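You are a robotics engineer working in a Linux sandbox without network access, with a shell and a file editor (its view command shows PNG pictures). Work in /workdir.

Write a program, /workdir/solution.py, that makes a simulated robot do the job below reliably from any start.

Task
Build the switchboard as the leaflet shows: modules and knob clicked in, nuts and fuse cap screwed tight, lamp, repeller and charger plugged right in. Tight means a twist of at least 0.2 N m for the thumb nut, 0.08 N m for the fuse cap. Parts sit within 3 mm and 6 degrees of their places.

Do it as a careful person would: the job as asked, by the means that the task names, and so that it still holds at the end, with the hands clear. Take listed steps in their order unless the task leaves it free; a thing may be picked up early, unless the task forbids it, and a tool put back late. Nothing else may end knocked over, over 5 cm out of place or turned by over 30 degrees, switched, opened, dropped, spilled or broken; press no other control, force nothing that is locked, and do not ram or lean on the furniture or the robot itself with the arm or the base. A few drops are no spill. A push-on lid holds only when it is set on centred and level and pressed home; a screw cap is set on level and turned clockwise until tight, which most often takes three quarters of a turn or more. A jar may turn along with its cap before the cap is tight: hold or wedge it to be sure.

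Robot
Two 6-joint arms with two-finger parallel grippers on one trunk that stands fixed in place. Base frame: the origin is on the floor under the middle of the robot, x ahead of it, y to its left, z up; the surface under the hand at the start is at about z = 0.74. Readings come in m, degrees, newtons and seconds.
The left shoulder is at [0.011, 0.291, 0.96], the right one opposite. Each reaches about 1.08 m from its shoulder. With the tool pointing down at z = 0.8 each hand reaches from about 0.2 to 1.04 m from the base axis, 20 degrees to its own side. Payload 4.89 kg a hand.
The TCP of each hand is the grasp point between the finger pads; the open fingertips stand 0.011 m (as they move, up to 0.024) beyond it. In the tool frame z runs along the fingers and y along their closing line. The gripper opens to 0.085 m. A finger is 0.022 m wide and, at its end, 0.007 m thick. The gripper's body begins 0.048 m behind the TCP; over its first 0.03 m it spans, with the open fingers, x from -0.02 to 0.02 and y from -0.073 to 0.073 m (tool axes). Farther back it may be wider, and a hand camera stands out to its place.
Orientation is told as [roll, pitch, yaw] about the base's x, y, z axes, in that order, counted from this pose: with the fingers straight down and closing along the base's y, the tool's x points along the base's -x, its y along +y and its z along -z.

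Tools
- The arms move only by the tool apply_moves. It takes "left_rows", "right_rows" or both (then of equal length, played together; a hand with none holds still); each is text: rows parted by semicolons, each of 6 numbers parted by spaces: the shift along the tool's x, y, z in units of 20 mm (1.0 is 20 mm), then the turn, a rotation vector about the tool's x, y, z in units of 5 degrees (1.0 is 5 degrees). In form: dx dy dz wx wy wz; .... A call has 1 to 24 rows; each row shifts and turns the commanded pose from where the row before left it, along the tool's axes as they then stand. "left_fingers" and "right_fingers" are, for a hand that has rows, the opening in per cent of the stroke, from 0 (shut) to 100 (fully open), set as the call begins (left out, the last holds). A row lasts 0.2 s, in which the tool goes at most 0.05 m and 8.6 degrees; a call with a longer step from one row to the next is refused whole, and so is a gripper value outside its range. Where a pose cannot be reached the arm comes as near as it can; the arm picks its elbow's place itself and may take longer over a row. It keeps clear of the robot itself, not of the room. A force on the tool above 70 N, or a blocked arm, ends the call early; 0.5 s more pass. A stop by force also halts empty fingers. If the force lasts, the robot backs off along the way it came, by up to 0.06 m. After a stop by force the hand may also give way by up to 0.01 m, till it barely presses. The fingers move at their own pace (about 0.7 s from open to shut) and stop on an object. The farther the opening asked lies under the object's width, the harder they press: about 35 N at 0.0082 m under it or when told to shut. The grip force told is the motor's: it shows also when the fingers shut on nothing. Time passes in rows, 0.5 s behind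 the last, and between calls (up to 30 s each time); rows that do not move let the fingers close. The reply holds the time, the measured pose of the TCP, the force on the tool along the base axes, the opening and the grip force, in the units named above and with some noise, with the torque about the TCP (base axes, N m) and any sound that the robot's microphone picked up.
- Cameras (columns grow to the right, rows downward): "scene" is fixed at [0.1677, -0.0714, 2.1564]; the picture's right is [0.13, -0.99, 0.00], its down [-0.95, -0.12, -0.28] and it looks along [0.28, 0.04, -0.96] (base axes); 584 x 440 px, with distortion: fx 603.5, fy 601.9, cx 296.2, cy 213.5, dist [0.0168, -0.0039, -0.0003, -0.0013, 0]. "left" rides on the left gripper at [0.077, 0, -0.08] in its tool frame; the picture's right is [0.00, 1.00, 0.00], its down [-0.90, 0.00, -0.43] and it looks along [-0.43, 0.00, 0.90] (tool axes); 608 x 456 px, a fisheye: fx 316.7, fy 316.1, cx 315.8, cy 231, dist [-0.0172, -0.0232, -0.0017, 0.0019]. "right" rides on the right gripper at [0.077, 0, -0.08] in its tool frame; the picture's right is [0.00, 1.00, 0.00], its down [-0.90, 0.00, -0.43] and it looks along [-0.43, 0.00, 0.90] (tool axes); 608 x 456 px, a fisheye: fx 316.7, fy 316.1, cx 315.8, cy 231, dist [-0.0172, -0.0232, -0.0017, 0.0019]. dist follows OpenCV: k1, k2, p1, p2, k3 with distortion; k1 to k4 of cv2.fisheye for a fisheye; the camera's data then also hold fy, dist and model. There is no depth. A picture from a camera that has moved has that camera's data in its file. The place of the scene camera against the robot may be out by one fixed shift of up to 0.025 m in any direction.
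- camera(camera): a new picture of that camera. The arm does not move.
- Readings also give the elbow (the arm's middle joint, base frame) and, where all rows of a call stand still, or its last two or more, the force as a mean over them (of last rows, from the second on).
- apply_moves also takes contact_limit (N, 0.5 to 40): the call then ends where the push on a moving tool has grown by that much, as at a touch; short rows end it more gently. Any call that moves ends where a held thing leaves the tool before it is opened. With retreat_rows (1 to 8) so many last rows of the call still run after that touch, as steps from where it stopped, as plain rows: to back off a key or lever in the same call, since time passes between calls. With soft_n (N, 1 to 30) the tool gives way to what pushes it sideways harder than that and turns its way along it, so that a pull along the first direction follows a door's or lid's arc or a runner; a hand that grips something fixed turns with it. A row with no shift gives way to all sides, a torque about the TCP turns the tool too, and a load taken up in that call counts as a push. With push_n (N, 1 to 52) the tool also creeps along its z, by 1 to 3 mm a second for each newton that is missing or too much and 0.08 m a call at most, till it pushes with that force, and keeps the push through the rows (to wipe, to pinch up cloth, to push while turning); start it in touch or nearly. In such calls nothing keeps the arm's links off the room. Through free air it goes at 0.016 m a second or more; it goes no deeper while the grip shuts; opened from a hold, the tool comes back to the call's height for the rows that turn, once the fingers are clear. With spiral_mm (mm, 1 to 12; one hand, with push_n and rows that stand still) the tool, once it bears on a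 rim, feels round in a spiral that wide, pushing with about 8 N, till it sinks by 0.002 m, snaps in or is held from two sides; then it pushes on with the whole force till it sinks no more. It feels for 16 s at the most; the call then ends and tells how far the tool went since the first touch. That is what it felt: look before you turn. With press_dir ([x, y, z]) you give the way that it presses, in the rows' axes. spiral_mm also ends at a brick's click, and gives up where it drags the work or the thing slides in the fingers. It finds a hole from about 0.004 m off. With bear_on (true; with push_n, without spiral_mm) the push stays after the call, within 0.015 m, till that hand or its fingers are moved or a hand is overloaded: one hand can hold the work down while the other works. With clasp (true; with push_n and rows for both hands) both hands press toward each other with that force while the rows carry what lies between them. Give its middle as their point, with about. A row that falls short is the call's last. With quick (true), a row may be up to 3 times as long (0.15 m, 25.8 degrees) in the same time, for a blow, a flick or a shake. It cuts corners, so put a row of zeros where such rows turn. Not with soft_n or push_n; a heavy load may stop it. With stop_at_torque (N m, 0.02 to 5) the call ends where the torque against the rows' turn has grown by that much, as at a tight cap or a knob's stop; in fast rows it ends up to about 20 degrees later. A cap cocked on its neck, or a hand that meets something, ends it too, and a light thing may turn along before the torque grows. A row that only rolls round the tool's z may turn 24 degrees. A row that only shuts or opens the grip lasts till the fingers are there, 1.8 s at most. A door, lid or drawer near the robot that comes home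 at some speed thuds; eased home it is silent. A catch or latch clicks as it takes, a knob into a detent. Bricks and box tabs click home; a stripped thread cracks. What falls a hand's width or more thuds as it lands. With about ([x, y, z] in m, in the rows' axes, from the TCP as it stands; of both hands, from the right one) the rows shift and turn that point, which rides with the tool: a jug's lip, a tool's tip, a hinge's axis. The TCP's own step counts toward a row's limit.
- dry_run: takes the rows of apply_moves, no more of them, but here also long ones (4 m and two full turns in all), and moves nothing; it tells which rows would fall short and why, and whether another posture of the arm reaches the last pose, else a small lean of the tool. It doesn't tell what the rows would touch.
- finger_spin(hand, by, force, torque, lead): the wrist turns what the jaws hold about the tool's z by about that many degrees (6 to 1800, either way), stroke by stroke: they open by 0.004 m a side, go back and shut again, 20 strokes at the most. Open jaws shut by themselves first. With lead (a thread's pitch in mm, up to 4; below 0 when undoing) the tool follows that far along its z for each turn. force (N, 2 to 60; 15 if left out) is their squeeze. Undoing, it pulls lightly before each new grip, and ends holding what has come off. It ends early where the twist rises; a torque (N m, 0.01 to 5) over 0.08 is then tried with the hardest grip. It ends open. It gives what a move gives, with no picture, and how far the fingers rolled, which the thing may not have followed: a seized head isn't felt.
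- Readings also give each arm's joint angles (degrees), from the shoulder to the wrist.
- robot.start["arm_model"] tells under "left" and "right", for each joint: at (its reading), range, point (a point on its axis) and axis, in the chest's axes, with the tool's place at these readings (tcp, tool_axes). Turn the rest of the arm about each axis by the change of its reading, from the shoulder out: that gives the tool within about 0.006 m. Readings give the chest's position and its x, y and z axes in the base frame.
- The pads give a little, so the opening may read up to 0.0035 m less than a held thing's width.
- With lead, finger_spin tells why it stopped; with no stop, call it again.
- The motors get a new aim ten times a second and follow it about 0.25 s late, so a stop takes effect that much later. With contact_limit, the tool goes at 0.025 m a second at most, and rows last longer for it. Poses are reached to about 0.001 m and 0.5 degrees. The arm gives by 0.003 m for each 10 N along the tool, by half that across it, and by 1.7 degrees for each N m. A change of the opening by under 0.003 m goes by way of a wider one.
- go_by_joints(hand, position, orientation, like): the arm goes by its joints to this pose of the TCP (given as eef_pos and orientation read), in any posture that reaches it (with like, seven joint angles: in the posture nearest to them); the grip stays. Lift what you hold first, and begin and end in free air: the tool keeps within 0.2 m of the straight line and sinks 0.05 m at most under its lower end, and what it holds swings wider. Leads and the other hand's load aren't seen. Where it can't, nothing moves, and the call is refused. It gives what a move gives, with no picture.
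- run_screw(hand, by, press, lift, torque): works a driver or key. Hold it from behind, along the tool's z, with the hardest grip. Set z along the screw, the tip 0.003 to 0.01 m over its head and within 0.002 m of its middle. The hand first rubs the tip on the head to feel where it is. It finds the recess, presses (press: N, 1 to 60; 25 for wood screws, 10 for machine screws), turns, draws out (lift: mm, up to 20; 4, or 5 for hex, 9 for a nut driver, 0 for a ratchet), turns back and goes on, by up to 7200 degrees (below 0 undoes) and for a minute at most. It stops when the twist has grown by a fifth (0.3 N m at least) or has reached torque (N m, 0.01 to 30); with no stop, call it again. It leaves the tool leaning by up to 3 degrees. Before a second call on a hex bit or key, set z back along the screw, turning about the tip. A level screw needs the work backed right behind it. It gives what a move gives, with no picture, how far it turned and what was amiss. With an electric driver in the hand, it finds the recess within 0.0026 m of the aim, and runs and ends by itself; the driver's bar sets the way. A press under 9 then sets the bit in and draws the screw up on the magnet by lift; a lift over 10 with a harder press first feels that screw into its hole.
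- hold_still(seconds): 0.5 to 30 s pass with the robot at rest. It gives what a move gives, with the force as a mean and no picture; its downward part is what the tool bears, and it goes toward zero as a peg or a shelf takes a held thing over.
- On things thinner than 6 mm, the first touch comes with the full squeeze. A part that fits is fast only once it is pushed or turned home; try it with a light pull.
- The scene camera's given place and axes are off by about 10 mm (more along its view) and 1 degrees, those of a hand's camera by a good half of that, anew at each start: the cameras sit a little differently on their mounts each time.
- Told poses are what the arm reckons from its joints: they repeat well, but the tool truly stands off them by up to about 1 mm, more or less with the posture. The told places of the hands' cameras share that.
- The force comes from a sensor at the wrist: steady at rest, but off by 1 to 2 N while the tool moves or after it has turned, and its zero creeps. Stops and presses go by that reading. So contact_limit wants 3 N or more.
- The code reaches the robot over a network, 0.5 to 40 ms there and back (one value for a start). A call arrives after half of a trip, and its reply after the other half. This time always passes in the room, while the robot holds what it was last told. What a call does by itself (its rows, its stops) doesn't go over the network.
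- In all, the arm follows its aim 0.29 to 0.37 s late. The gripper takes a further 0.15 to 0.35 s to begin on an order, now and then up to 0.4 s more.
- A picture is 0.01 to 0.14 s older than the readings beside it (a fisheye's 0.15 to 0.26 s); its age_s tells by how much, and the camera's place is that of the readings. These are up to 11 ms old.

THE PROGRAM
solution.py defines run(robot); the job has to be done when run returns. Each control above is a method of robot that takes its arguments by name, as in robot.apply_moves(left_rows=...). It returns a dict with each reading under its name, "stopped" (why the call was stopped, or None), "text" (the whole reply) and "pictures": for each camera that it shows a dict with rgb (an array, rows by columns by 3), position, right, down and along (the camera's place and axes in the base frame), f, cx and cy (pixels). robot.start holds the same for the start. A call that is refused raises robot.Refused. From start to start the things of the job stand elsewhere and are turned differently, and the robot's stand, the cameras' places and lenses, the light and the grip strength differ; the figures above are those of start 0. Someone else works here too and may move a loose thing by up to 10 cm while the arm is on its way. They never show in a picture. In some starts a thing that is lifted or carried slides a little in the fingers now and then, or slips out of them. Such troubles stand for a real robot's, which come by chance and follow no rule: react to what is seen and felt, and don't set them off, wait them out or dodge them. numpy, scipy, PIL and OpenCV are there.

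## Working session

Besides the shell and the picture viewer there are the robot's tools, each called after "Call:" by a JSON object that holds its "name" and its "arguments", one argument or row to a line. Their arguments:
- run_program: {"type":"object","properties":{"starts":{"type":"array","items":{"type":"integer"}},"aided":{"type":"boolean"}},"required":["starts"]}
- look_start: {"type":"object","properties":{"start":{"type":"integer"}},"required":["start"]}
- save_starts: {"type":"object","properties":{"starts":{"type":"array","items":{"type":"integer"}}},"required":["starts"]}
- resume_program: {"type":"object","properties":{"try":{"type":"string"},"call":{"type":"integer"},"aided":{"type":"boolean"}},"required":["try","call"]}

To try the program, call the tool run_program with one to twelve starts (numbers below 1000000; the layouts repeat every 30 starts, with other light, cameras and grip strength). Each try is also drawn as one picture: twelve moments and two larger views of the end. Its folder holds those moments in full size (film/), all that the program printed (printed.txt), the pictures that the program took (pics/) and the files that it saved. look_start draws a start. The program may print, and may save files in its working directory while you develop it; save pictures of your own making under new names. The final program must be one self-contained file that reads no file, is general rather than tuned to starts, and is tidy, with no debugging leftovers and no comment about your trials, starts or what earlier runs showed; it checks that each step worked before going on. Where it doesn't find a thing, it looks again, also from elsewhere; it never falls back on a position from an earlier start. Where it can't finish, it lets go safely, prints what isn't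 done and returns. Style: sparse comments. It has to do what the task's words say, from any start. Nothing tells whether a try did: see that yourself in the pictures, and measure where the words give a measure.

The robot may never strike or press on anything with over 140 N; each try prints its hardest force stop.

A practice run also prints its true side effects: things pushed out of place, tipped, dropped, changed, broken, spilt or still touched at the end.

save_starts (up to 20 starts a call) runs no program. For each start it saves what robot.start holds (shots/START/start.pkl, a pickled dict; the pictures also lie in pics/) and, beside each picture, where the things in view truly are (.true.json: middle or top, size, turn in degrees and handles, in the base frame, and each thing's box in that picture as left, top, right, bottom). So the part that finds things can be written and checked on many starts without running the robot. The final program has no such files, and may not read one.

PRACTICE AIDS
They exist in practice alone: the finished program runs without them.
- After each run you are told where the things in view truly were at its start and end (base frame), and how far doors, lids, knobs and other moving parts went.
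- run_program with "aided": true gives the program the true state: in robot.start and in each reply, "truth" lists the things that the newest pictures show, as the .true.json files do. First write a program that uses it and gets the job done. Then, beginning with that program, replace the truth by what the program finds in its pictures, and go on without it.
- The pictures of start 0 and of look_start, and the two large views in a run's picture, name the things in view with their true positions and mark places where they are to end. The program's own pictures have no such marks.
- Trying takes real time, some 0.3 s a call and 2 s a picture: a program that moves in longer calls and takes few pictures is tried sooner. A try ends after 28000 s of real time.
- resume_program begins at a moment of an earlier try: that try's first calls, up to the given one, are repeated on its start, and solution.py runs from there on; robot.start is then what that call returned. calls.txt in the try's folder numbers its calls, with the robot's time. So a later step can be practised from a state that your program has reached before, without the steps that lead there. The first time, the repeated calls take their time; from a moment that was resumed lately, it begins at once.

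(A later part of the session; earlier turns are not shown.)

View /workdir/view/a.png

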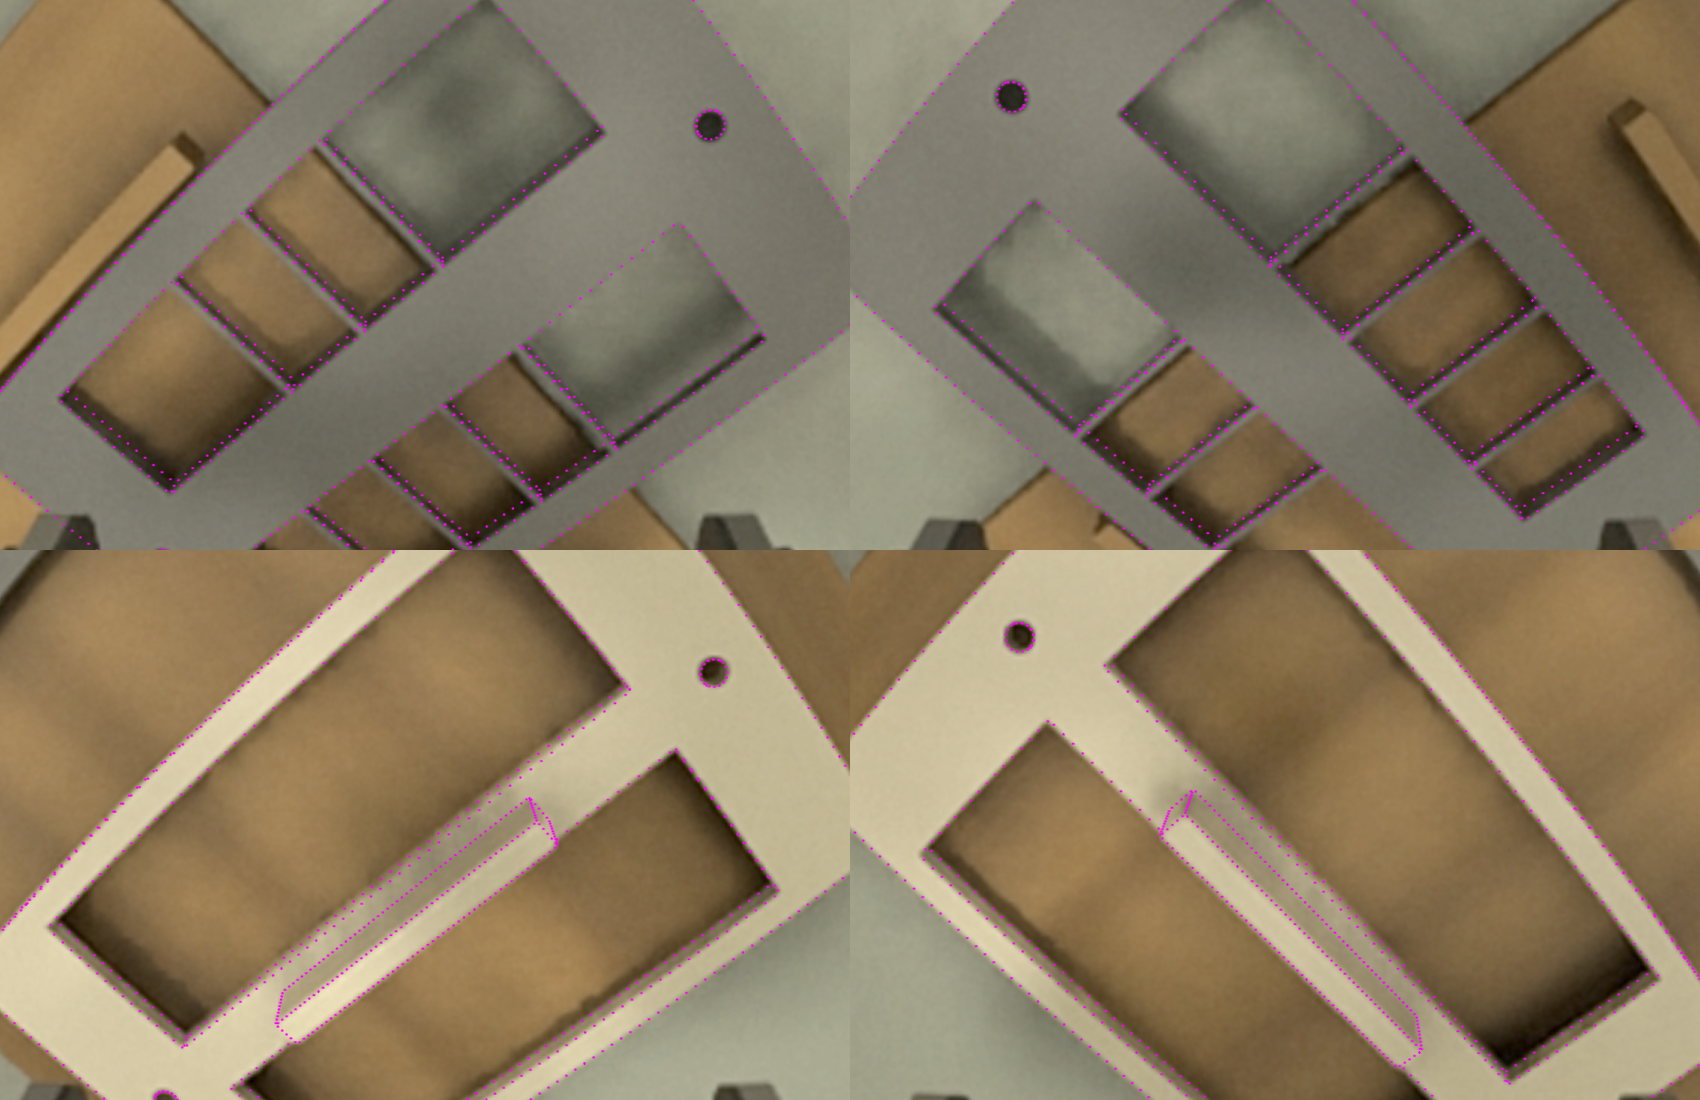

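```bash
cd /workdir && ls && wc -l src/*.py dev/*.py
```

```text
dev
pics
runs
shots
solution.py
src
start0
view
  221 src/a_geom.py
  130 src/b_things.py
  246 src/c_vision.py
  167 src/cc_find.py
  133 src/d_arm.py
   28 dev/ba.py
   34 dev/base0.py
    4 dev/build.py
   18 dev/cal.py
   29 dev/col.py
   33 dev/collect.py
   86 dev/dimfit.py
   32 dev/dims.py
   23 dev/fit1.py
   27 dev/fit2.py
   15 dev/hand.py
   50 dev/lib.py
   14 dev/mont.py
   11 dev/sv.py
   29 dev/t1.py
   13 dev/t2.py
   25 dev/tfind.py
   28 dev/vis0.py
 1396 total
```

```bash
cd /workdir && cat src/a_geom.py src/b_things.py
```

```text
"""Builds the switchboard of the leaflet with two arms and their hand cameras."""
import copy
import functools
import itertools

import cv2
import numpy as np
from scipy import ndimage
from scipy.spatial import ConvexHull
from scipy.spatial.transform import Rotation

MM = 1e-3
EX, EY, EZ = np.eye(3)


class Trouble(Exception):
    """A step did not work out."""


# ---------------------------------------------------------------- poses

def pose(R=None, p=(0, 0, 0)):
    T = np.eye(4)
    if R is not None:
        T[:3, :3] = R
    T[:3, 3] = p
    return T


def shift(x=0.0, y=0.0, z=0.0):
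    return pose(p=(x, y, z))


def rotation(vector):
    return cv2.Rodrigues(np.asarray(vector, float))[0]


def turn(axis, degrees):
    return pose(rotation(np.radians(degrees) * np.asarray(axis, float)))


def rotvec(R):
    return Rotation.from_matrix(R[:3, :3]).as_rotvec()


def inverse(T):
    return pose(T[:3, :3].T, -T[:3, :3].T @ T[:3, 3])


def apply(T, points):
    return np.asarray(points) @ T[:3, :3].T + T[:3, 3]


def norm(v):
    return np.linalg.norm(v, axis=-1)


def unit(v):
    return v / (norm(v)[..., None] + 1e-12)


def wrap(degrees, period=360):
    return (degrees + period / 2) % period - period / 2


def heading(v):
    return np.degrees(np.arctan2(v[1], v[0]))


def angle(a, b):
    return np.degrees(np.arccos(np.clip(unit(a) @ unit(b), -1, 1)))


def gap(A, B):
    """Distance (m) and angle (degrees) between two poses."""
    return norm(A[:3, 3] - B[:3, 3]), np.degrees(norm(rotvec(inverse(A) @ B)))


def about(point, T):
    return shift(*point) @ T @ shift(*-np.asarray(point))


def blend(A, B, share):
    R = A[:3, :3] @ rotation(share * rotvec(inverse(A) @ B))
    return pose(R, A[:3, 3] + share * (B[:3, 3] - A[:3, 3]))


# ---------------------------------------------------------------- shapes

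COLOURS = ('bench', 'wood', 'white', 'cream', 'dark', 'grey', 'red', 'green', 'blue', 'sky',
           'yellow', 'brass', 'orange', 'any')
BENCH, WOOD, WHITE, CREAM, DARK, GREY, RED, GREEN, BLUE, SKY, YELLOW, BRASS, ORANGE, ANY = range(len(COLOURS))
NOTHING = -1


class Solid:
    """A convex piece of one colour, given by its corners in mm."""

    def __init__(self, corners, colour, crease=40, pitch=1.5):
        self.colour = colour
        hull = ConvexHull(np.asarray(corners, float) * MM)
        self.corners = hull.points[hull.vertices]
        self.planes = np.unique(hull.equations.round(7) + 0.0, axis=0)
        self.low, self.high = self.corners.min(0), self.corners.max(0)
        self.centre = (self.low + self.high) / 2
        self.radius = norm(self.corners - self.centre).max()
        self.triangles = hull.points[hull.simplices]
        self.normals = hull.equations[:, :3]
        rows = []
        for i, (simplex, neighbours) in enumerate(zip(hull.simplices, hull.neighbors)):
            for k, j in enumerate(neighbours):
                bend = self.normals[i] @ self.normals[j]
                if j < i or bend > 0.99999:
                    continue
                a, b = hull.points[np.delete(simplex, k)]
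                length = norm(b - a)
                count = max(1, round(length / (pitch * MM)))
                rest = [*(b - a) / length, *self.normals[i], *self.normals[j],
                        bend < np.cos(np.radians(crease)), length / count]
                rows += [[*a + (b - a) * (n + 0.5) / count, *rest] for n in range(count)]
        self.edges = np.array(rows)

    def cast(self, origin, rays):
        """Where rays from one origin enter the solid, and through which face."""
        height = self.planes[:, :3] @ origin + self.planes[:, 3]
        rate = rays @ self.planes[:, :3].T + 1e-15
        t = -height / rate
        entering = np.where(rate < 0, t, -np.inf)
        face = entering.argmax(1)
        near = entering.max(1)
        far = np.where(rate > 0, t, np.inf).min(1)
        return np.where((near < far) & (near > 0), near, np.inf), self.planes[face, :3]

    def distance(self, points):
        return (points @ self.planes[:, :3].T + self.planes[:, 3]).max(-1)


def box(size_x, size_y, z0, z1, colour, x=0.0, y=0.0, **style):
    return Solid(list(itertools.product((x - size_x / 2, x + size_x / 2),
                                        (y - size_y / 2, y + size_y / 2), (z0, z1))), colour, **style)


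def lathe(profile, colour, x=0.0, y=0.0, sides=24, **style):
    a = np.arange(sides) * 2 * np.pi / sides
    return Solid([(x + r * c, y + r * s, z) for r, z in profile
                  for c, s in zip(np.cos(a), np.sin(a))], colour, **style)


def rod(diameter, z0, z1, colour, x=0.0, y=0.0):
    return lathe([(diameter / 2, z0), (diameter / 2, z1)], colour, x, y, 32 if diameter > 12 else 16)


def soft_box(size_x, size_y, z0, z1, radius, colour, **style):
    ball = unit(np.array([v for v in itertools.product((0, 1), repeat=3) if any(v)], float)) * radius
    inner = np.array([size_x, size_y, z1 - z0]) / 2 - radius
    return Solid([(inner + v) * signs + (0, 0, (z0 + z1) / 2) for v in ball
                  for signs in itertools.product((-1, 1), repeat=3)], colour, crease=90, **style)


class Shape:
    """A rigid thing made of solids."""

    def __init__(self, solids):
        self.solids = solids
        self.colours = np.array([s.colour for s in solids] + [NOTHING])
        self.edges = np.concatenate([s.edges for s in solids])
        self.owner = np.concatenate([np.full(len(s.edges), i) for i, s in enumerate(solids)])
        self.corners = np.concatenate([s.corners for s in solids])
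        self.centre = (self.corners.min(0) + self.corners.max(0)) / 2
        self.radius = norm(self.corners - self.centre).max()

    def cast(self, origin, rays):
        """The depth, the solid's index (-1 for none) and the face normal that each ray meets first."""
        depth = np.full(len(rays), np.inf)
        which = np.full(len(rays), -1)
        normal = np.zeros((len(rays), 3))
        for i, solid in enumerate(self.solids):
            to = solid.centre - origin
            near = np.flatnonzero(to @ to - (rays @ to) ** 2 < solid.radius ** 2)
            if len(near):
                t, n = solid.cast(origin, rays[near])
                first = t < depth[near]
                hit = near[first]
                depth[hit], which[hit], normal[hit] = t[first], i, n[first]
        return depth, which, normal

    def outline(self, eye, spread=0.003):
        """The edge samples seen from eye: their indices, the way across them and the colours beside them."""
        e = self.edges
        sight = eye - e[:, :3]
        front_a = np.einsum('ij,ij->i', sight, e[:, 6:9]) > 0
        front_b = np.einsum('ij,ij->i', sight, e[:, 9:12]) > 0
        index = np.flatnonzero((front_a != front_b) | (front_a & (e[:, 12] > 0)))
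        reach = norm(sight[index])
        rays = -sight[index] / reach[:, None]
        across = np.cross(rays, e[index, 3:6])
        oblique = norm(across) > 0.3
        across = unit(across)
        fan = rays + np.array([0, -spread, spread])[:, None, None] * across
        depth, which, normal = (h.reshape(3, len(index), *h.shape[1:]) for h in self.cast(eye, fan.reshape(-1, 3)))
        depth, colour = np.minimum(depth, 9), self.colours[which]
        spots = eye + depth[..., None] * fan
        step = np.abs(np.einsum('ij,ij->i', spots[1] - spots[2], normal[1])) > 0.6 * MM
        differs = (colour[1] != colour[2]) | (np.einsum('ij,ij->i', normal[1], normal[2]) < 0.7) | step
        clear = (which == self.owner[index]) | (depth > reach - np.array([[0.3], [5], [5]]) * MM)
        keep = oblique & differs & clear.all(0)
        return index[keep], across[keep], colour[1:, keep].T

    def skin(self, pitch):
        """Points all over the surface, and their colours."""
        points, colours = [], []
        for solid in self.solids:
            counts = np.ceil((solid.high - solid.low) / pitch).astype(int) + 1
            grid = np.stack(np.meshgrid(*map(np.linspace, solid.low, solid.high, counts)), -1).reshape(-1, 3)
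            depth = solid.distance(grid)
            points.append(grid[(depth < 1e-6) & (depth > -0.9 * pitch)])
            colours.append(np.full(len(points[-1]), solid.colour))
        return np.concatenate(points), np.concatenate(colours)

    def distance(self, points):
        return np.min([s.distance(points) for s in self.solids], 0)


# ---------------------------------------------------------------- the things of the job (mm)

BENCH_Z = 0.74
STUD_X, STUD_TOP, RIM, GRID_THICK, COVER_THICK = 90, 74, 54, 14, 5.6
NECK, FACE = 22, 32.5
PIN_X, PIN_LENGTH = 9.5, 17
SIDES = (-1, 1)


def finger_tip(opening):
    """How far the fingertips stand beyond the TCP."""
    return np.sqrt(57.5 ** 2 - (opening / 2 - 5.7) ** 2) - 33.1


@functools.cache
def gripper(opening):
    g, tip = opening / 2, finger_tip(opening)

    def link(side, *joints):
        return Solid([(sx * half, side * (y + r * np.cos(a)), z + r * np.sin(a)) for half, y, z, r in joints
                      for sx in SIDES for a in np.arange(8) * np.pi / 4], DARK, pitch=8)

    solids = [Solid([(sx * x, s * (g + y), tip - z) for sx in SIDES for y in (0, 7)
                     for x, z in ((8, 0), (10.1, 0.9), (11, 3), (11, 37.5))], DARK, crease=80) for s in SIDES]
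    for s in SIDES:
        solids += [box(15, 6.5, tip - 40, tip - 7, DARK, y=s * (g + 10.25)),
                   link(s, (14, g + 7.5, tip - 44.5, 6.5), (17, 0.75 * g + 9, 0.75 * tip - 53, 6), (20, 13, -77, 6)),
                   link(s, (8, g + 7.5, tip - 44.5, 6), (8, g + 25.5, tip - 51, 5)),
                   link(s, (14, g + 25.5, tip - 51, 5.5), (15, 57 + 0.15 * g, -62 - 0.62 * g, 6))]
    solids += [link(1, (16, -18, -54, 6), (16, 18, -54, 6), (20, -37, -85, 6), (20, 37, -85, 6), (20, 0, -100, 6)),
               lathe([(38, -205), (38, -100)], DARK, sides=12, pitch=20),
               box(27, 36, -120, -83, DARK, x=-43.5, pitch=10),
               Solid([(x, s * 15, z) for x, z in ((62, -95), (88, -82), (100, -104), (37, -126), (37, -115))
                      for s in SIDES], DARK, pitch=10)]
    return Shape(solids)


def surface_box():
    solids = [soft_box(244, 176, 0, 18, 4, WOOD, pitch=4), box(208, 130, 18, 21, CREAM, pitch=4),
              box(90, 14, 18, 18.5, CREAM, y=-76, pitch=4), box(13, 15, 27, 40, DARK, x=-60, y=72.5, pitch=8)]
    for s in SIDES:
        solids += [box(208, 4, 21, RIM, CREAM, y=s * 63, pitch=4), box(4, 122, 21, RIM, CREAM, x=s * 102, pitch=4),
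                   rod(18, 21, RIM, CREAM, x=s * STUD_X), rod(5.6, RIM, STUD_TOP, BRASS, x=s * STUD_X)]
        solids += [box(148, 4, 21, 30, ORANGE, y=s * y, pitch=6) for y in (24, 42)]
    return solids


def frame(thick, inner, outer, length, colour):
    solids = [box(2 * length, 2 * inner, 0, thick, colour, pitch=3)]
    for s in SIDES:
        solids += [box(2 * length, 65 - outer, 0, thick, colour, y=s * (65 + outer) / 2, pitch=3),
                   box(104 - length, 130, 0, thick, colour, x=s * (104 + length) / 2, pitch=3),
                   rod(6.8, thick, thick + 0.05, ANY, x=s * STUD_X)]
    return solids


def module_grid():
    walls = [(x, s * 33) for x in (-24, 0, 24) for s in SIDES] + [(-48, -33)]
    return frame(GRID_THICK, 13.5, 52.5, 71, GREY) + [box(2, 39, 0, GRID_THICK, GREY, x, y, pitch=3) for x, y in walls]


def module(width, colour, *rest):
    return [box(width - 2, 38, 0, NECK, DARK), box(width, 46, NECK, FACE, colour), *rest]


def socket(colour):
    return module(47, colour, *(rod(9, FACE, FACE + 0.2, ANY, x=s * PIN_X) for s in SIDES))


def plug(*body):
    return [*body, *(lathe([(1.8, 0), (1.8, 1.5 - PIN_LENGTH), (1, -PIN_LENGTH)], ANY, s * PIN_X, sides=12, crease=80)
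                     for s in SIDES)]


class Kind:
    """A sort of thing; period is the turn about its z after which it looks the same (0 if round)."""

    def __init__(self, name, colour, solids, period=180, leans=(90,)):
        self.name, self.colour, self.shape, self.period = name, colour, Shape(solids), period
        self.large = self.shape.radius > 0.1
        self.cell = np.clip(self.shape.radius / 14, 1.5 * MM, 9 * MM)
        self.skin, self.skin_colours = self.shape.skin(0.65 * self.cell)
        rests = [(np.eye(4), period)]
        if not self.large:
            rests += [(turn(EX, lean), 360) for lean in leans] + [(turn(EX, 180), period)]
            rests += [(turn(EY, 90), 360)] * bool(period)
        self.rests = [np.array([turn(EZ, yaw) @ T @ shift(*-self.shape.centre)
                                for yaw in range(0, max(turns, 1), 5 if self.large else 15)]) for T, turns in rests]


class Thing:
    def __init__(self, kind, T):
        self.kind, self.shape, self.pose, self.fitted = kind, kind.shape, T, False

    @property
    def centre(self):
        return apply(self.pose, self.shape.centre)

    @property
    def foot(self):
        return apply(self.pose, self.shape.corners)[:, 2].min()


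BOX = Kind('box', CREAM, surface_box(), 360)
GRID = Kind('grid', GREY, module_grid(), 360)
COVER = Kind('cover', CREAM, frame(COVER_THICK, 9, 57, 72.5, CREAM) + [box(79, 7, COVER_THICK, 21, CREAM)])
WHITE_SOCKET = Kind('white socket', WHITE, socket(WHITE))
RED_SOCKET = Kind('red socket', RED, socket(RED))
BLACK_SOCKET = Kind('black socket', DARK, socket(DARK))
SWITCH = Kind('switch', WHITE, module(23, WHITE, box(17.5, 35.8, FACE, 36.7, WHITE)))
FUSE_MODULE = Kind('fuse module', WHITE, module(23, WHITE, rod(15.8, FACE, 44, DARK), rod(7.4, 44, 44.05, ANY)))
PILOT = Kind('pilot light', WHITE, module(23, WHITE, box(14, 26, FACE, 33.6, ORANGE)))
DIMMER = Kind('dimmer', WHITE, module(23, WHITE, rod(19.5, FACE, 33.7, BLUE), rod(5.8, 33.7, 46, ANY)))
NUT = Kind('thumb nut', BRASS, [rod(24.8, 4.5, 13.7, BRASS), rod(14, 0, 4.5, BRASS), rod(5.5, 13.7, 13.75, ANY),
                                rod(5.5, -0.05, 0, ANY)], 0, (48, 90))
FUSE = Kind('fuse', ANY, [rod(6, 0, 25, ANY)], 0)
KNOB = Kind('knob', BLUE, [rod(20.5, 0, 15.5, BLUE), rod(7, -0.05, 0, ANY)], 0)
CAP = Kind('fuse cap', DARK, [rod(22.5, 0, 24, DARK), rod(17, -0.05, 0, ANY)], 0)
LAMP = Kind('lamp', YELLOW, plug(soft_box(40, 34, 0, 20, 4, WHITE), lathe(
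    [(16.1 * np.cos(a), 32 + 23.5 * np.sin(a)) for a in np.radians(np.arange(-31, 90, 14.5))], YELLOW, crease=90)))
REPELLER = Kind('repeller', GREEN, plug(soft_box(42, 40, 0, 30, 6.5, GREEN), box(32, 20, 29, 31.6, SKY)))
CHARGER = Kind('charger', DARK, plug(soft_box(38, 25, 0, 44, 4.5, DARK)))
TRAY = Kind('parts tray', WOOD, [
    box(320, 270, 0, 8, WOOD, pitch=5), box(16, 16, 8, 17, WOOD, -120, -115), box(8, 8, 17, 17.1, ANY, -120, -115),
    *(box(14, 33, 8, 24.5, WOOD, 123, y) for y in (-85, 0, 85)),
    *(box(6, 25, 24.5, 24.6, ANY, 123, y) for y in (-85, 0, 85))], 360)
LEAFLET = Kind('leaflet', WHITE, [Solid([(x, s * 210, z) for x, z in ((-75, 0), (-75, 6), (74, 264), (90, 0))
                                         for s in SIDES], WHITE, pitch=6)], 360)
```

```bash
cd /workdir && cat src/c_vision.py
```

```text
# ---------------------------------------------------------------- pictures

# Each colour from shade to glare, against the bench: log R/G, log B/G, log brightness, spreads of the first two.
TONES = {
    BENCH: [(0, -.07, -1, .014, .03), (0, -.02, -.35, .009, .016), (0, 0, .15, .008, .012)],
    WOOD: [(.37, -.5, -1.45, .05, .08), (.31, -.38, -.6, .035, .06), (.29, -.3, -.35, .035, .06),
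           (.19, -.08, -.15, .03, .04)],
    WHITE: [(.11, -.15, -.8, .045, .06), (.07, -.02, -.2, .022, .035), (.055, .045, .4, .015, .022),
            (.02, .06, .6, .03, .05)],
    CREAM: [(.125, -.21, -.9, .03, .045), (.11, -.13, -.3, .02, .03), (.08, -.04, .45, .013, .022)],
    DARK: [(.28, -.42, -1.95, .06, .09), (.1, -.15, -1.85, .07, .08), (.03, -.03, -1.45, .04, .05),
           (.04, .01, -.9, .022, .03), (.05, .05, -.1, .013, .02)],
    GREY: [(.18, -.28, -1.4, .07, .09), (.035, 0, -.9, .022, .035), (.025, .055, -.2, .01, .016)],
    RED: [(1.15, -.6, -1.5, .16, .15), (1.2, -.17, -.65, .15, .07), (.6, 0, -.15, .09, .04), (.25, .05, .3, .05, .03)],
    GREEN: [(-.55, -.85, -1.6, .13, .12), (-.66, -.58, -.7, .08, .08), (-.25, -.2, -.1, .06, .06)],
    BLUE: [(-.4, .3, -1.6, .16, .17), (-.55, .62, -.75, .12, .09), (-.3, .5, -.45, .08, .07), (-.08, .26, 0, .05, .06)],
    SKY: [(-.31, .15, -1, .05, .07), (-.31, .29, .15, .025, .03)],
    YELLOW: [(.22, -1.25, -1, .04, .17), (.19, -1.05, 0, .022, .11), (.13, -.55, .3, .025, .12)],
    BRASS: [(.48, -1.8, -1.2, .13, .35), (.31, -1.2, -.6, .035, .25), (.28, -.95, .2, .035, .13),
            (.05, -.55, .45, .05, .15), (.02, -.12, .62, .03, .07)],
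    ORANGE: [(.68, -2.3, -.4, .05, .3), (.65, -.9, -.2, .05, .2), (.55, -.8, -.9, .06, .15), (.35, -.35, .3, .07, .1)],
}


@functools.cache
def colour_table():
    """For each tint and brightness, how much (-1 to 1) it speaks for each colour."""
    u, v, light = np.meshgrid(0.06 * np.sinh((np.arange(96) - 46) / 12), 0.08 * np.sinh((np.arange(96) - 54) / 12),
                              np.arange(32) / 10 - 2.4, indexing='ij', sparse=True)
    density = np.zeros((ANY + 1, 96, 96, 32))
    for colour, knots in TONES.items():
        line = np.concatenate([np.linspace(a, b, 12) for a, b in zip(knots, knots[1:])])
        for u0, v0, light0, du, dv in line:
            density[colour] += (np.exp(-0.5 * ((u - u0) / du) ** 2) / du * np.exp(-0.5 * ((v - v0) / dv) ** 2) / dv
                                * np.exp(-0.5 * ((light - light0) / 0.2) ** 2) / len(line))
    ground = density[BENCH] + density[WOOD]
    things = density.sum(0) - ground
    against = np.array([density[WOOD] + things, density[BENCH] + things] + [ground + 0.03 * things] * (ANY - 1))
    table = (density - against) / (density + against + 0.3)
    table[ANY] = -0.3 * table[:2].max(0)
    table[WOOD] = np.maximum(table[WOOD], -0.5 - 0.5 * table[BENCH])
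    table[DARK] = np.maximum(table[DARK], np.minimum(np.clip(-2 * (light + 0.95), -1, 0.6),
                                                     0.2 - table[[RED, GREEN, BLUE, BRASS]].max(0)))
    return np.moveaxis(table, 0, -1).astype(np.float32)


def sample(image, uv):
    return cv2.remap(image, uv.astype(np.float32), None, cv2.INTER_LINEAR)


class View:
    """A picture from a hand camera."""

    def __init__(self, picture, arm):
        self.arm, self.tool, self.opening = arm, arm.tool.copy(), round(arm.width)
        self.picture, self.rgb = picture, picture['rgb']
        self.focal = np.array([picture['f'], picture['fy']])
        self.middle = np.array([picture['cx'], picture['cy']])
        self.lens = np.r_[picture['dist'][::-1], 1]
        self.image = cv2.GaussianBlur(self.rgb.astype(np.float32), (0, 0), 0.7)
        self.place()

    def place(self):
        """Takes up the camera's mount, and marks the pixels that neither the lens's rim nor the hand hides."""
        self.pose = self.tool @ self.arm.mount
        self.eye = self.pose[:3, 3]
        free = np.zeros(self.rgb.shape[:2], np.uint8)
        cv2.circle(free, tuple(self.middle.astype(int)), int(self.focal[0]), 1, -1)
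        for solid in gripper(self.opening).solids[:-3]:
            uv = self.project(apply(self.tool, solid.edges[:, :3]))
            cv2.fillConvexPoly(free, cv2.convexHull(uv.round().astype(np.int32)), 0)
        self.free = cv2.erode(free, np.ones((7, 7), np.uint8), borderValue=0).astype(np.float32)

    def project(self, points):
        q = (points - self.eye) @ self.pose[:3, :3]
        r = np.hypot(q[..., 0], q[..., 1]) + 1e-12
        theta = np.minimum(np.arctan2(r, q[..., 2]), 1.5)
        return q[..., :2] * (theta * np.polyval(self.lens, theta * theta) / r)[..., None] * self.focal + self.middle

    def rays(self, uv):
        q = (uv - self.middle) / self.focal
        r = theta = norm(q) + 1e-12
        for _ in range(5):
            theta = r / np.polyval(self.lens, theta * theta)
        return np.concatenate([q * (np.sin(theta) / r)[..., None], np.cos(theta)[..., None]], -1) @ self.pose[:3, :3].T

    def votes(self, rgb):
        """How much pixels speak for each colour."""
        level = rgb / self.arm.white.astype(np.float32) + 0.03
        u = np.arcsinh(np.log(level[..., 0] / level[..., 1]) / 0.06) * 12 + 46.5
        v = np.arcsinh(np.log(level[..., 2] / level[..., 1]) / 0.08) * 12 + 54.5
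        light = np.log(level.mean(-1)) * 10 + 24.5
        votes = colour_table()[u.clip(0, 95).astype(int), v.clip(0, 95).astype(int), light.clip(0, 31).astype(int)]
        for colour in (WHITE, CREAM, BRASS):
            votes[(rgb[..., 0] > 245) & (rgb[..., 1] > 190), colour] = 0.8
        return votes

    def agreement(self, profile, colours):
        """How well the colours on the two sides of each step suit those of the shape."""
        votes = self.votes(profile)
        rows = np.arange(len(colours))
        result = 1.0
        for side, own, other in ((votes[:, :-10], *colours.T), (votes[:, 10:], *colours.T[::-1])):
            known = ((own != NOTHING) & (own != ANY))[:, None]
            outside = ((own == NOTHING) & (other != ANY))[:, None]
            result = result * (1 + 0.8 * known * np.minimum(side[rows, :, own], 0)
                               - 0.4 * outside * np.maximum(side[rows, :, other], 0))
        return result


def first_depth(things, eye, rays):
    """How far each ray from eye goes before it meets one of the things."""
    depth = np.full(len(rays), np.inf)
    for thing in things:
        shape, T, to = thing.shape, thing.pose, thing.centre - eye
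        near = np.flatnonzero(to @ to - (rays @ to) ** 2 < shape.radius ** 2)
        if len(near):
            depth[near] = np.minimum(depth[near], shape.cast(apply(inverse(T), eye), rays[near] @ T[:3, :3])[0])
    return depth


class Edges:
    """The steps in colour that a view shows across the outline of a shape."""

    def __init__(self, view, shape, T, reach, others):
        index, across, colours = shape.outline(apply(inverse(T), view.eye))
        points = apply(T, shape.edges[index, :3])
        uv = view.project(points)
        seen = first_depth(others, view.eye, unit(points - view.eye)) > norm(points - view.eye) - 1.5 * MM
        if len(index):
            seen &= sample(view.free, uv[None])[0] > 0.9
        self.count = seen.sum()
        if not self.count:
            return
        index, across, colours, self.points, self.uv = index[seen], across[seen], colours[seen], points[seen], uv[seen]
        slope = np.stack([view.project(self.points + 1e-5 * e) - self.uv for e in np.eye(3)], -1) / 1e-5
        along = np.einsum('nij,nj->ni', slope, shape.edges[index, 3:6] @ T[:3, :3].T)
        self.length = norm(along) * shape.edges[index, 13]
        along = unit(along)
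        normal = along[:, ::-1] * (-1, 1)
        normal *= np.sign(np.einsum('ni,nij,nj->n', normal, slope, across @ T[:3, :3].T))[:, None]
        self.slope = np.einsum('ni,nij->nj', normal, slope)
        self.index, self.normal = index, normal

        steps = np.arange(-reach - 2.5, reach + 2.6, 0.5)
        line = self.uv[:, None] + steps[:, None] * normal[:, None]
        profile = sum(sample(view.image, line + k * along[:, None]) for k in (-1.2, 0, 1.2)) / 3
        change = norm(profile[:, 5:-3] - profile[:, 3:-5])
        before, here, after = change[:, :-2], change[:, 1:-1], change[:, 2:]
        floor = 2.0 + 0.025 * profile[:, 5:-5].mean(-1)
        strength = (here >= before) * (here > after) * here ** 2 / (here ** 2 + floor ** 2) * (here > 0.6 * floor)
        strength *= sample(view.free, line[:, 5:-5]) * view.agreement(profile, colours)
        offset = steps[5:-5] + 0.25 * (before - after) / np.minimum(before - 2 * here + after, -1e-6)
        best = np.argsort(-strength, 1)[:, :5]
        self.strength = np.take_along_axis(strength, best, 1)
        self.offset = np.take_along_axis(offset, best, 1) * (self.strength > 0)


def fit(shape, start, views, spread, reaches=(8, 4, 3), others=(), axes=None, mount=False):
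    """Draws a shape's outline onto the edges in the views.

    spread tells how far the start may be off (mm and degrees, along axes). With mount, the camera's
    turn about the TCP is fitted too. Gives the pose and the share of the outline that lies on edges.
    """
    T = start.copy()
    frame = np.kron(np.eye(2), np.eye(3) if axes is None else axes[:3, :3])
    scale = np.r_[np.array(spread[:3]) * MM, np.radians(spread[3:])]
    rest = [0.01 if mount else 1e-8] * 3 + [0.4 * MM if len(views) > 1 else 1e-8] * (3 * len(views))
    prior = np.diag(1 / np.r_[scale, rest] ** 2)
    prior[:6, :6] = frame @ prior[:6, :6] @ frame.T
    total, support = np.zeros(len(prior)), 0.0
    for reach in reaches:
        centre = apply(T, shape.centre)
        found, rows = [], []
        for i, view in enumerate(views):
            sway = slice(9 + 3 * i, 12 + 3 * i)
            e = Edges(view, shape, shift(*total[sway]) @ T, reach, others)
            if e.count:
                J = np.zeros((e.count, len(prior)))
                J[:, :3] = J[:, sway] = e.slope
                J[:, 3:6] = np.cross(e.points - centre, e.slope)
                J[:, 6:9] = -np.cross(e.points - view.tool[:3, 3], e.slope) @ view.tool[:3, :3]
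                found.append(e)
                rows.append(J)
        if sum(e.count for e in found) < 8:
            return T, 0.0
        J = np.concatenate(rows)
        offset, strength, length = (np.concatenate([getattr(e, name) for e in found])
                                    for name in ('offset', 'strength', 'length'))
        x = np.zeros(len(prior))
        for blur in np.geomspace(reach / 2, max(0.6, reach / 8), 10):
            pull = strength * np.exp(-0.5 * ((offset - (J @ x)[:, None]) / blur) ** 2)
            hold = pull.sum(1) + 1e-9
            weight = hold / (hold + 0.25) * length / (2 * blur ** 2)
            x = np.linalg.solve(J.T @ (J * weight[:, None]) + prior,
                                J.T @ (weight * (pull * offset).sum(1) / hold) - prior @ total)
        total += x
        T = shift(*x[:3]) @ about(centre, pose(rotation(x[3:6]))) @ T
        close = strength * np.exp(-0.5 * (offset - (J @ x)[:, None]) ** 2)
        support = length @ close.max(1) / length.sum()
        if mount:
            views[0].arm.mount = pose(rotation(x[6:9])) @ views[0].arm.mount
            for view in views:
                view.place()
    return T, support


def find_fingers(views):
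    """Shifts the camera's mount till the open fingers stand where the mean of the views shows them."""
    arm = views[0].arm
    mean = copy.copy(views[0])
    mean.image = np.mean([view.image for view in views], 0)
    mean.free = np.ones_like(mean.free)
    solids = gripper(STROKE).solids
    pads = Shape([Solid(s.corners / MM, ANY, crease=80) for s in solids[:2]])
    index, across, colours = gripper(STROKE).outline(arm.mount[:3, 3])
    rim = (colours.min(1) == NOTHING) & (gripper(STROKE).owner[index] < 2)
    points = gripper(STROKE).edges[index[rim], :3]
    outward = across[rim] * np.where(colours[rim, 1:] == NOTHING, 1.2, -1.2) * MM
    shifts = np.array(list(itertools.product(np.arange(-24, 25, 1.5) * MM, repeat=3)))[::2]
    light = np.minimum(mean.image.mean(-1), 0.7 * np.median(mean.image))
    inside, outside = (sample(light, mean.project(apply(mean.tool, points + s * outward + shifts[:, None])))
                       for s in SIDES)
    T = mean.tool @ shift(*shifts[(outside - inside).sum(1).argmax()])
    T, _ = fit(pads, T, [mean], (3, 3, 3, 1e-3, 1e-3, 1e-3), (6, 4, 3, 3), [Thing(Kind('hand', DARK, solids[2:]), T)])
    arm.mount = inverse(T) @ mean.tool @ arm.mount
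    for view in views:
        view.place()


def bench_colour(views):
    """The commonest dull colour at the height of the bench."""
    spots = np.stack(np.meshgrid(np.arange(0.3, 0.9, 0.005), np.arange(-0.5, 0.4, 0.005), BENCH_Z), -1)[:, :, 0]
    pixels = []
    for view in views:
        uv = view.project(spots)
        pixels.append(sample(cv2.blur(view.image, (5, 5)), uv)[sample(view.free, uv) > 0.9] + 1)
    pixels = np.concatenate(pixels)
    tint = np.log(pixels[:, ::2] / pixels[:, 1:2])
    bins = np.arange(-0.35, 0.2, 0.01)
    counts = ndimage.gaussian_filter(np.histogram2d(*tint.T, (bins, bins))[0], 1)
    peak = bins[list(np.unravel_index(counts.argmax(), counts.shape))] + 0.005
    alike = norm(tint - peak) < 0.03
    return np.insert(np.exp(tint[alike].mean(0)), 1, 1) * np.median(pixels[alike, 1])
```

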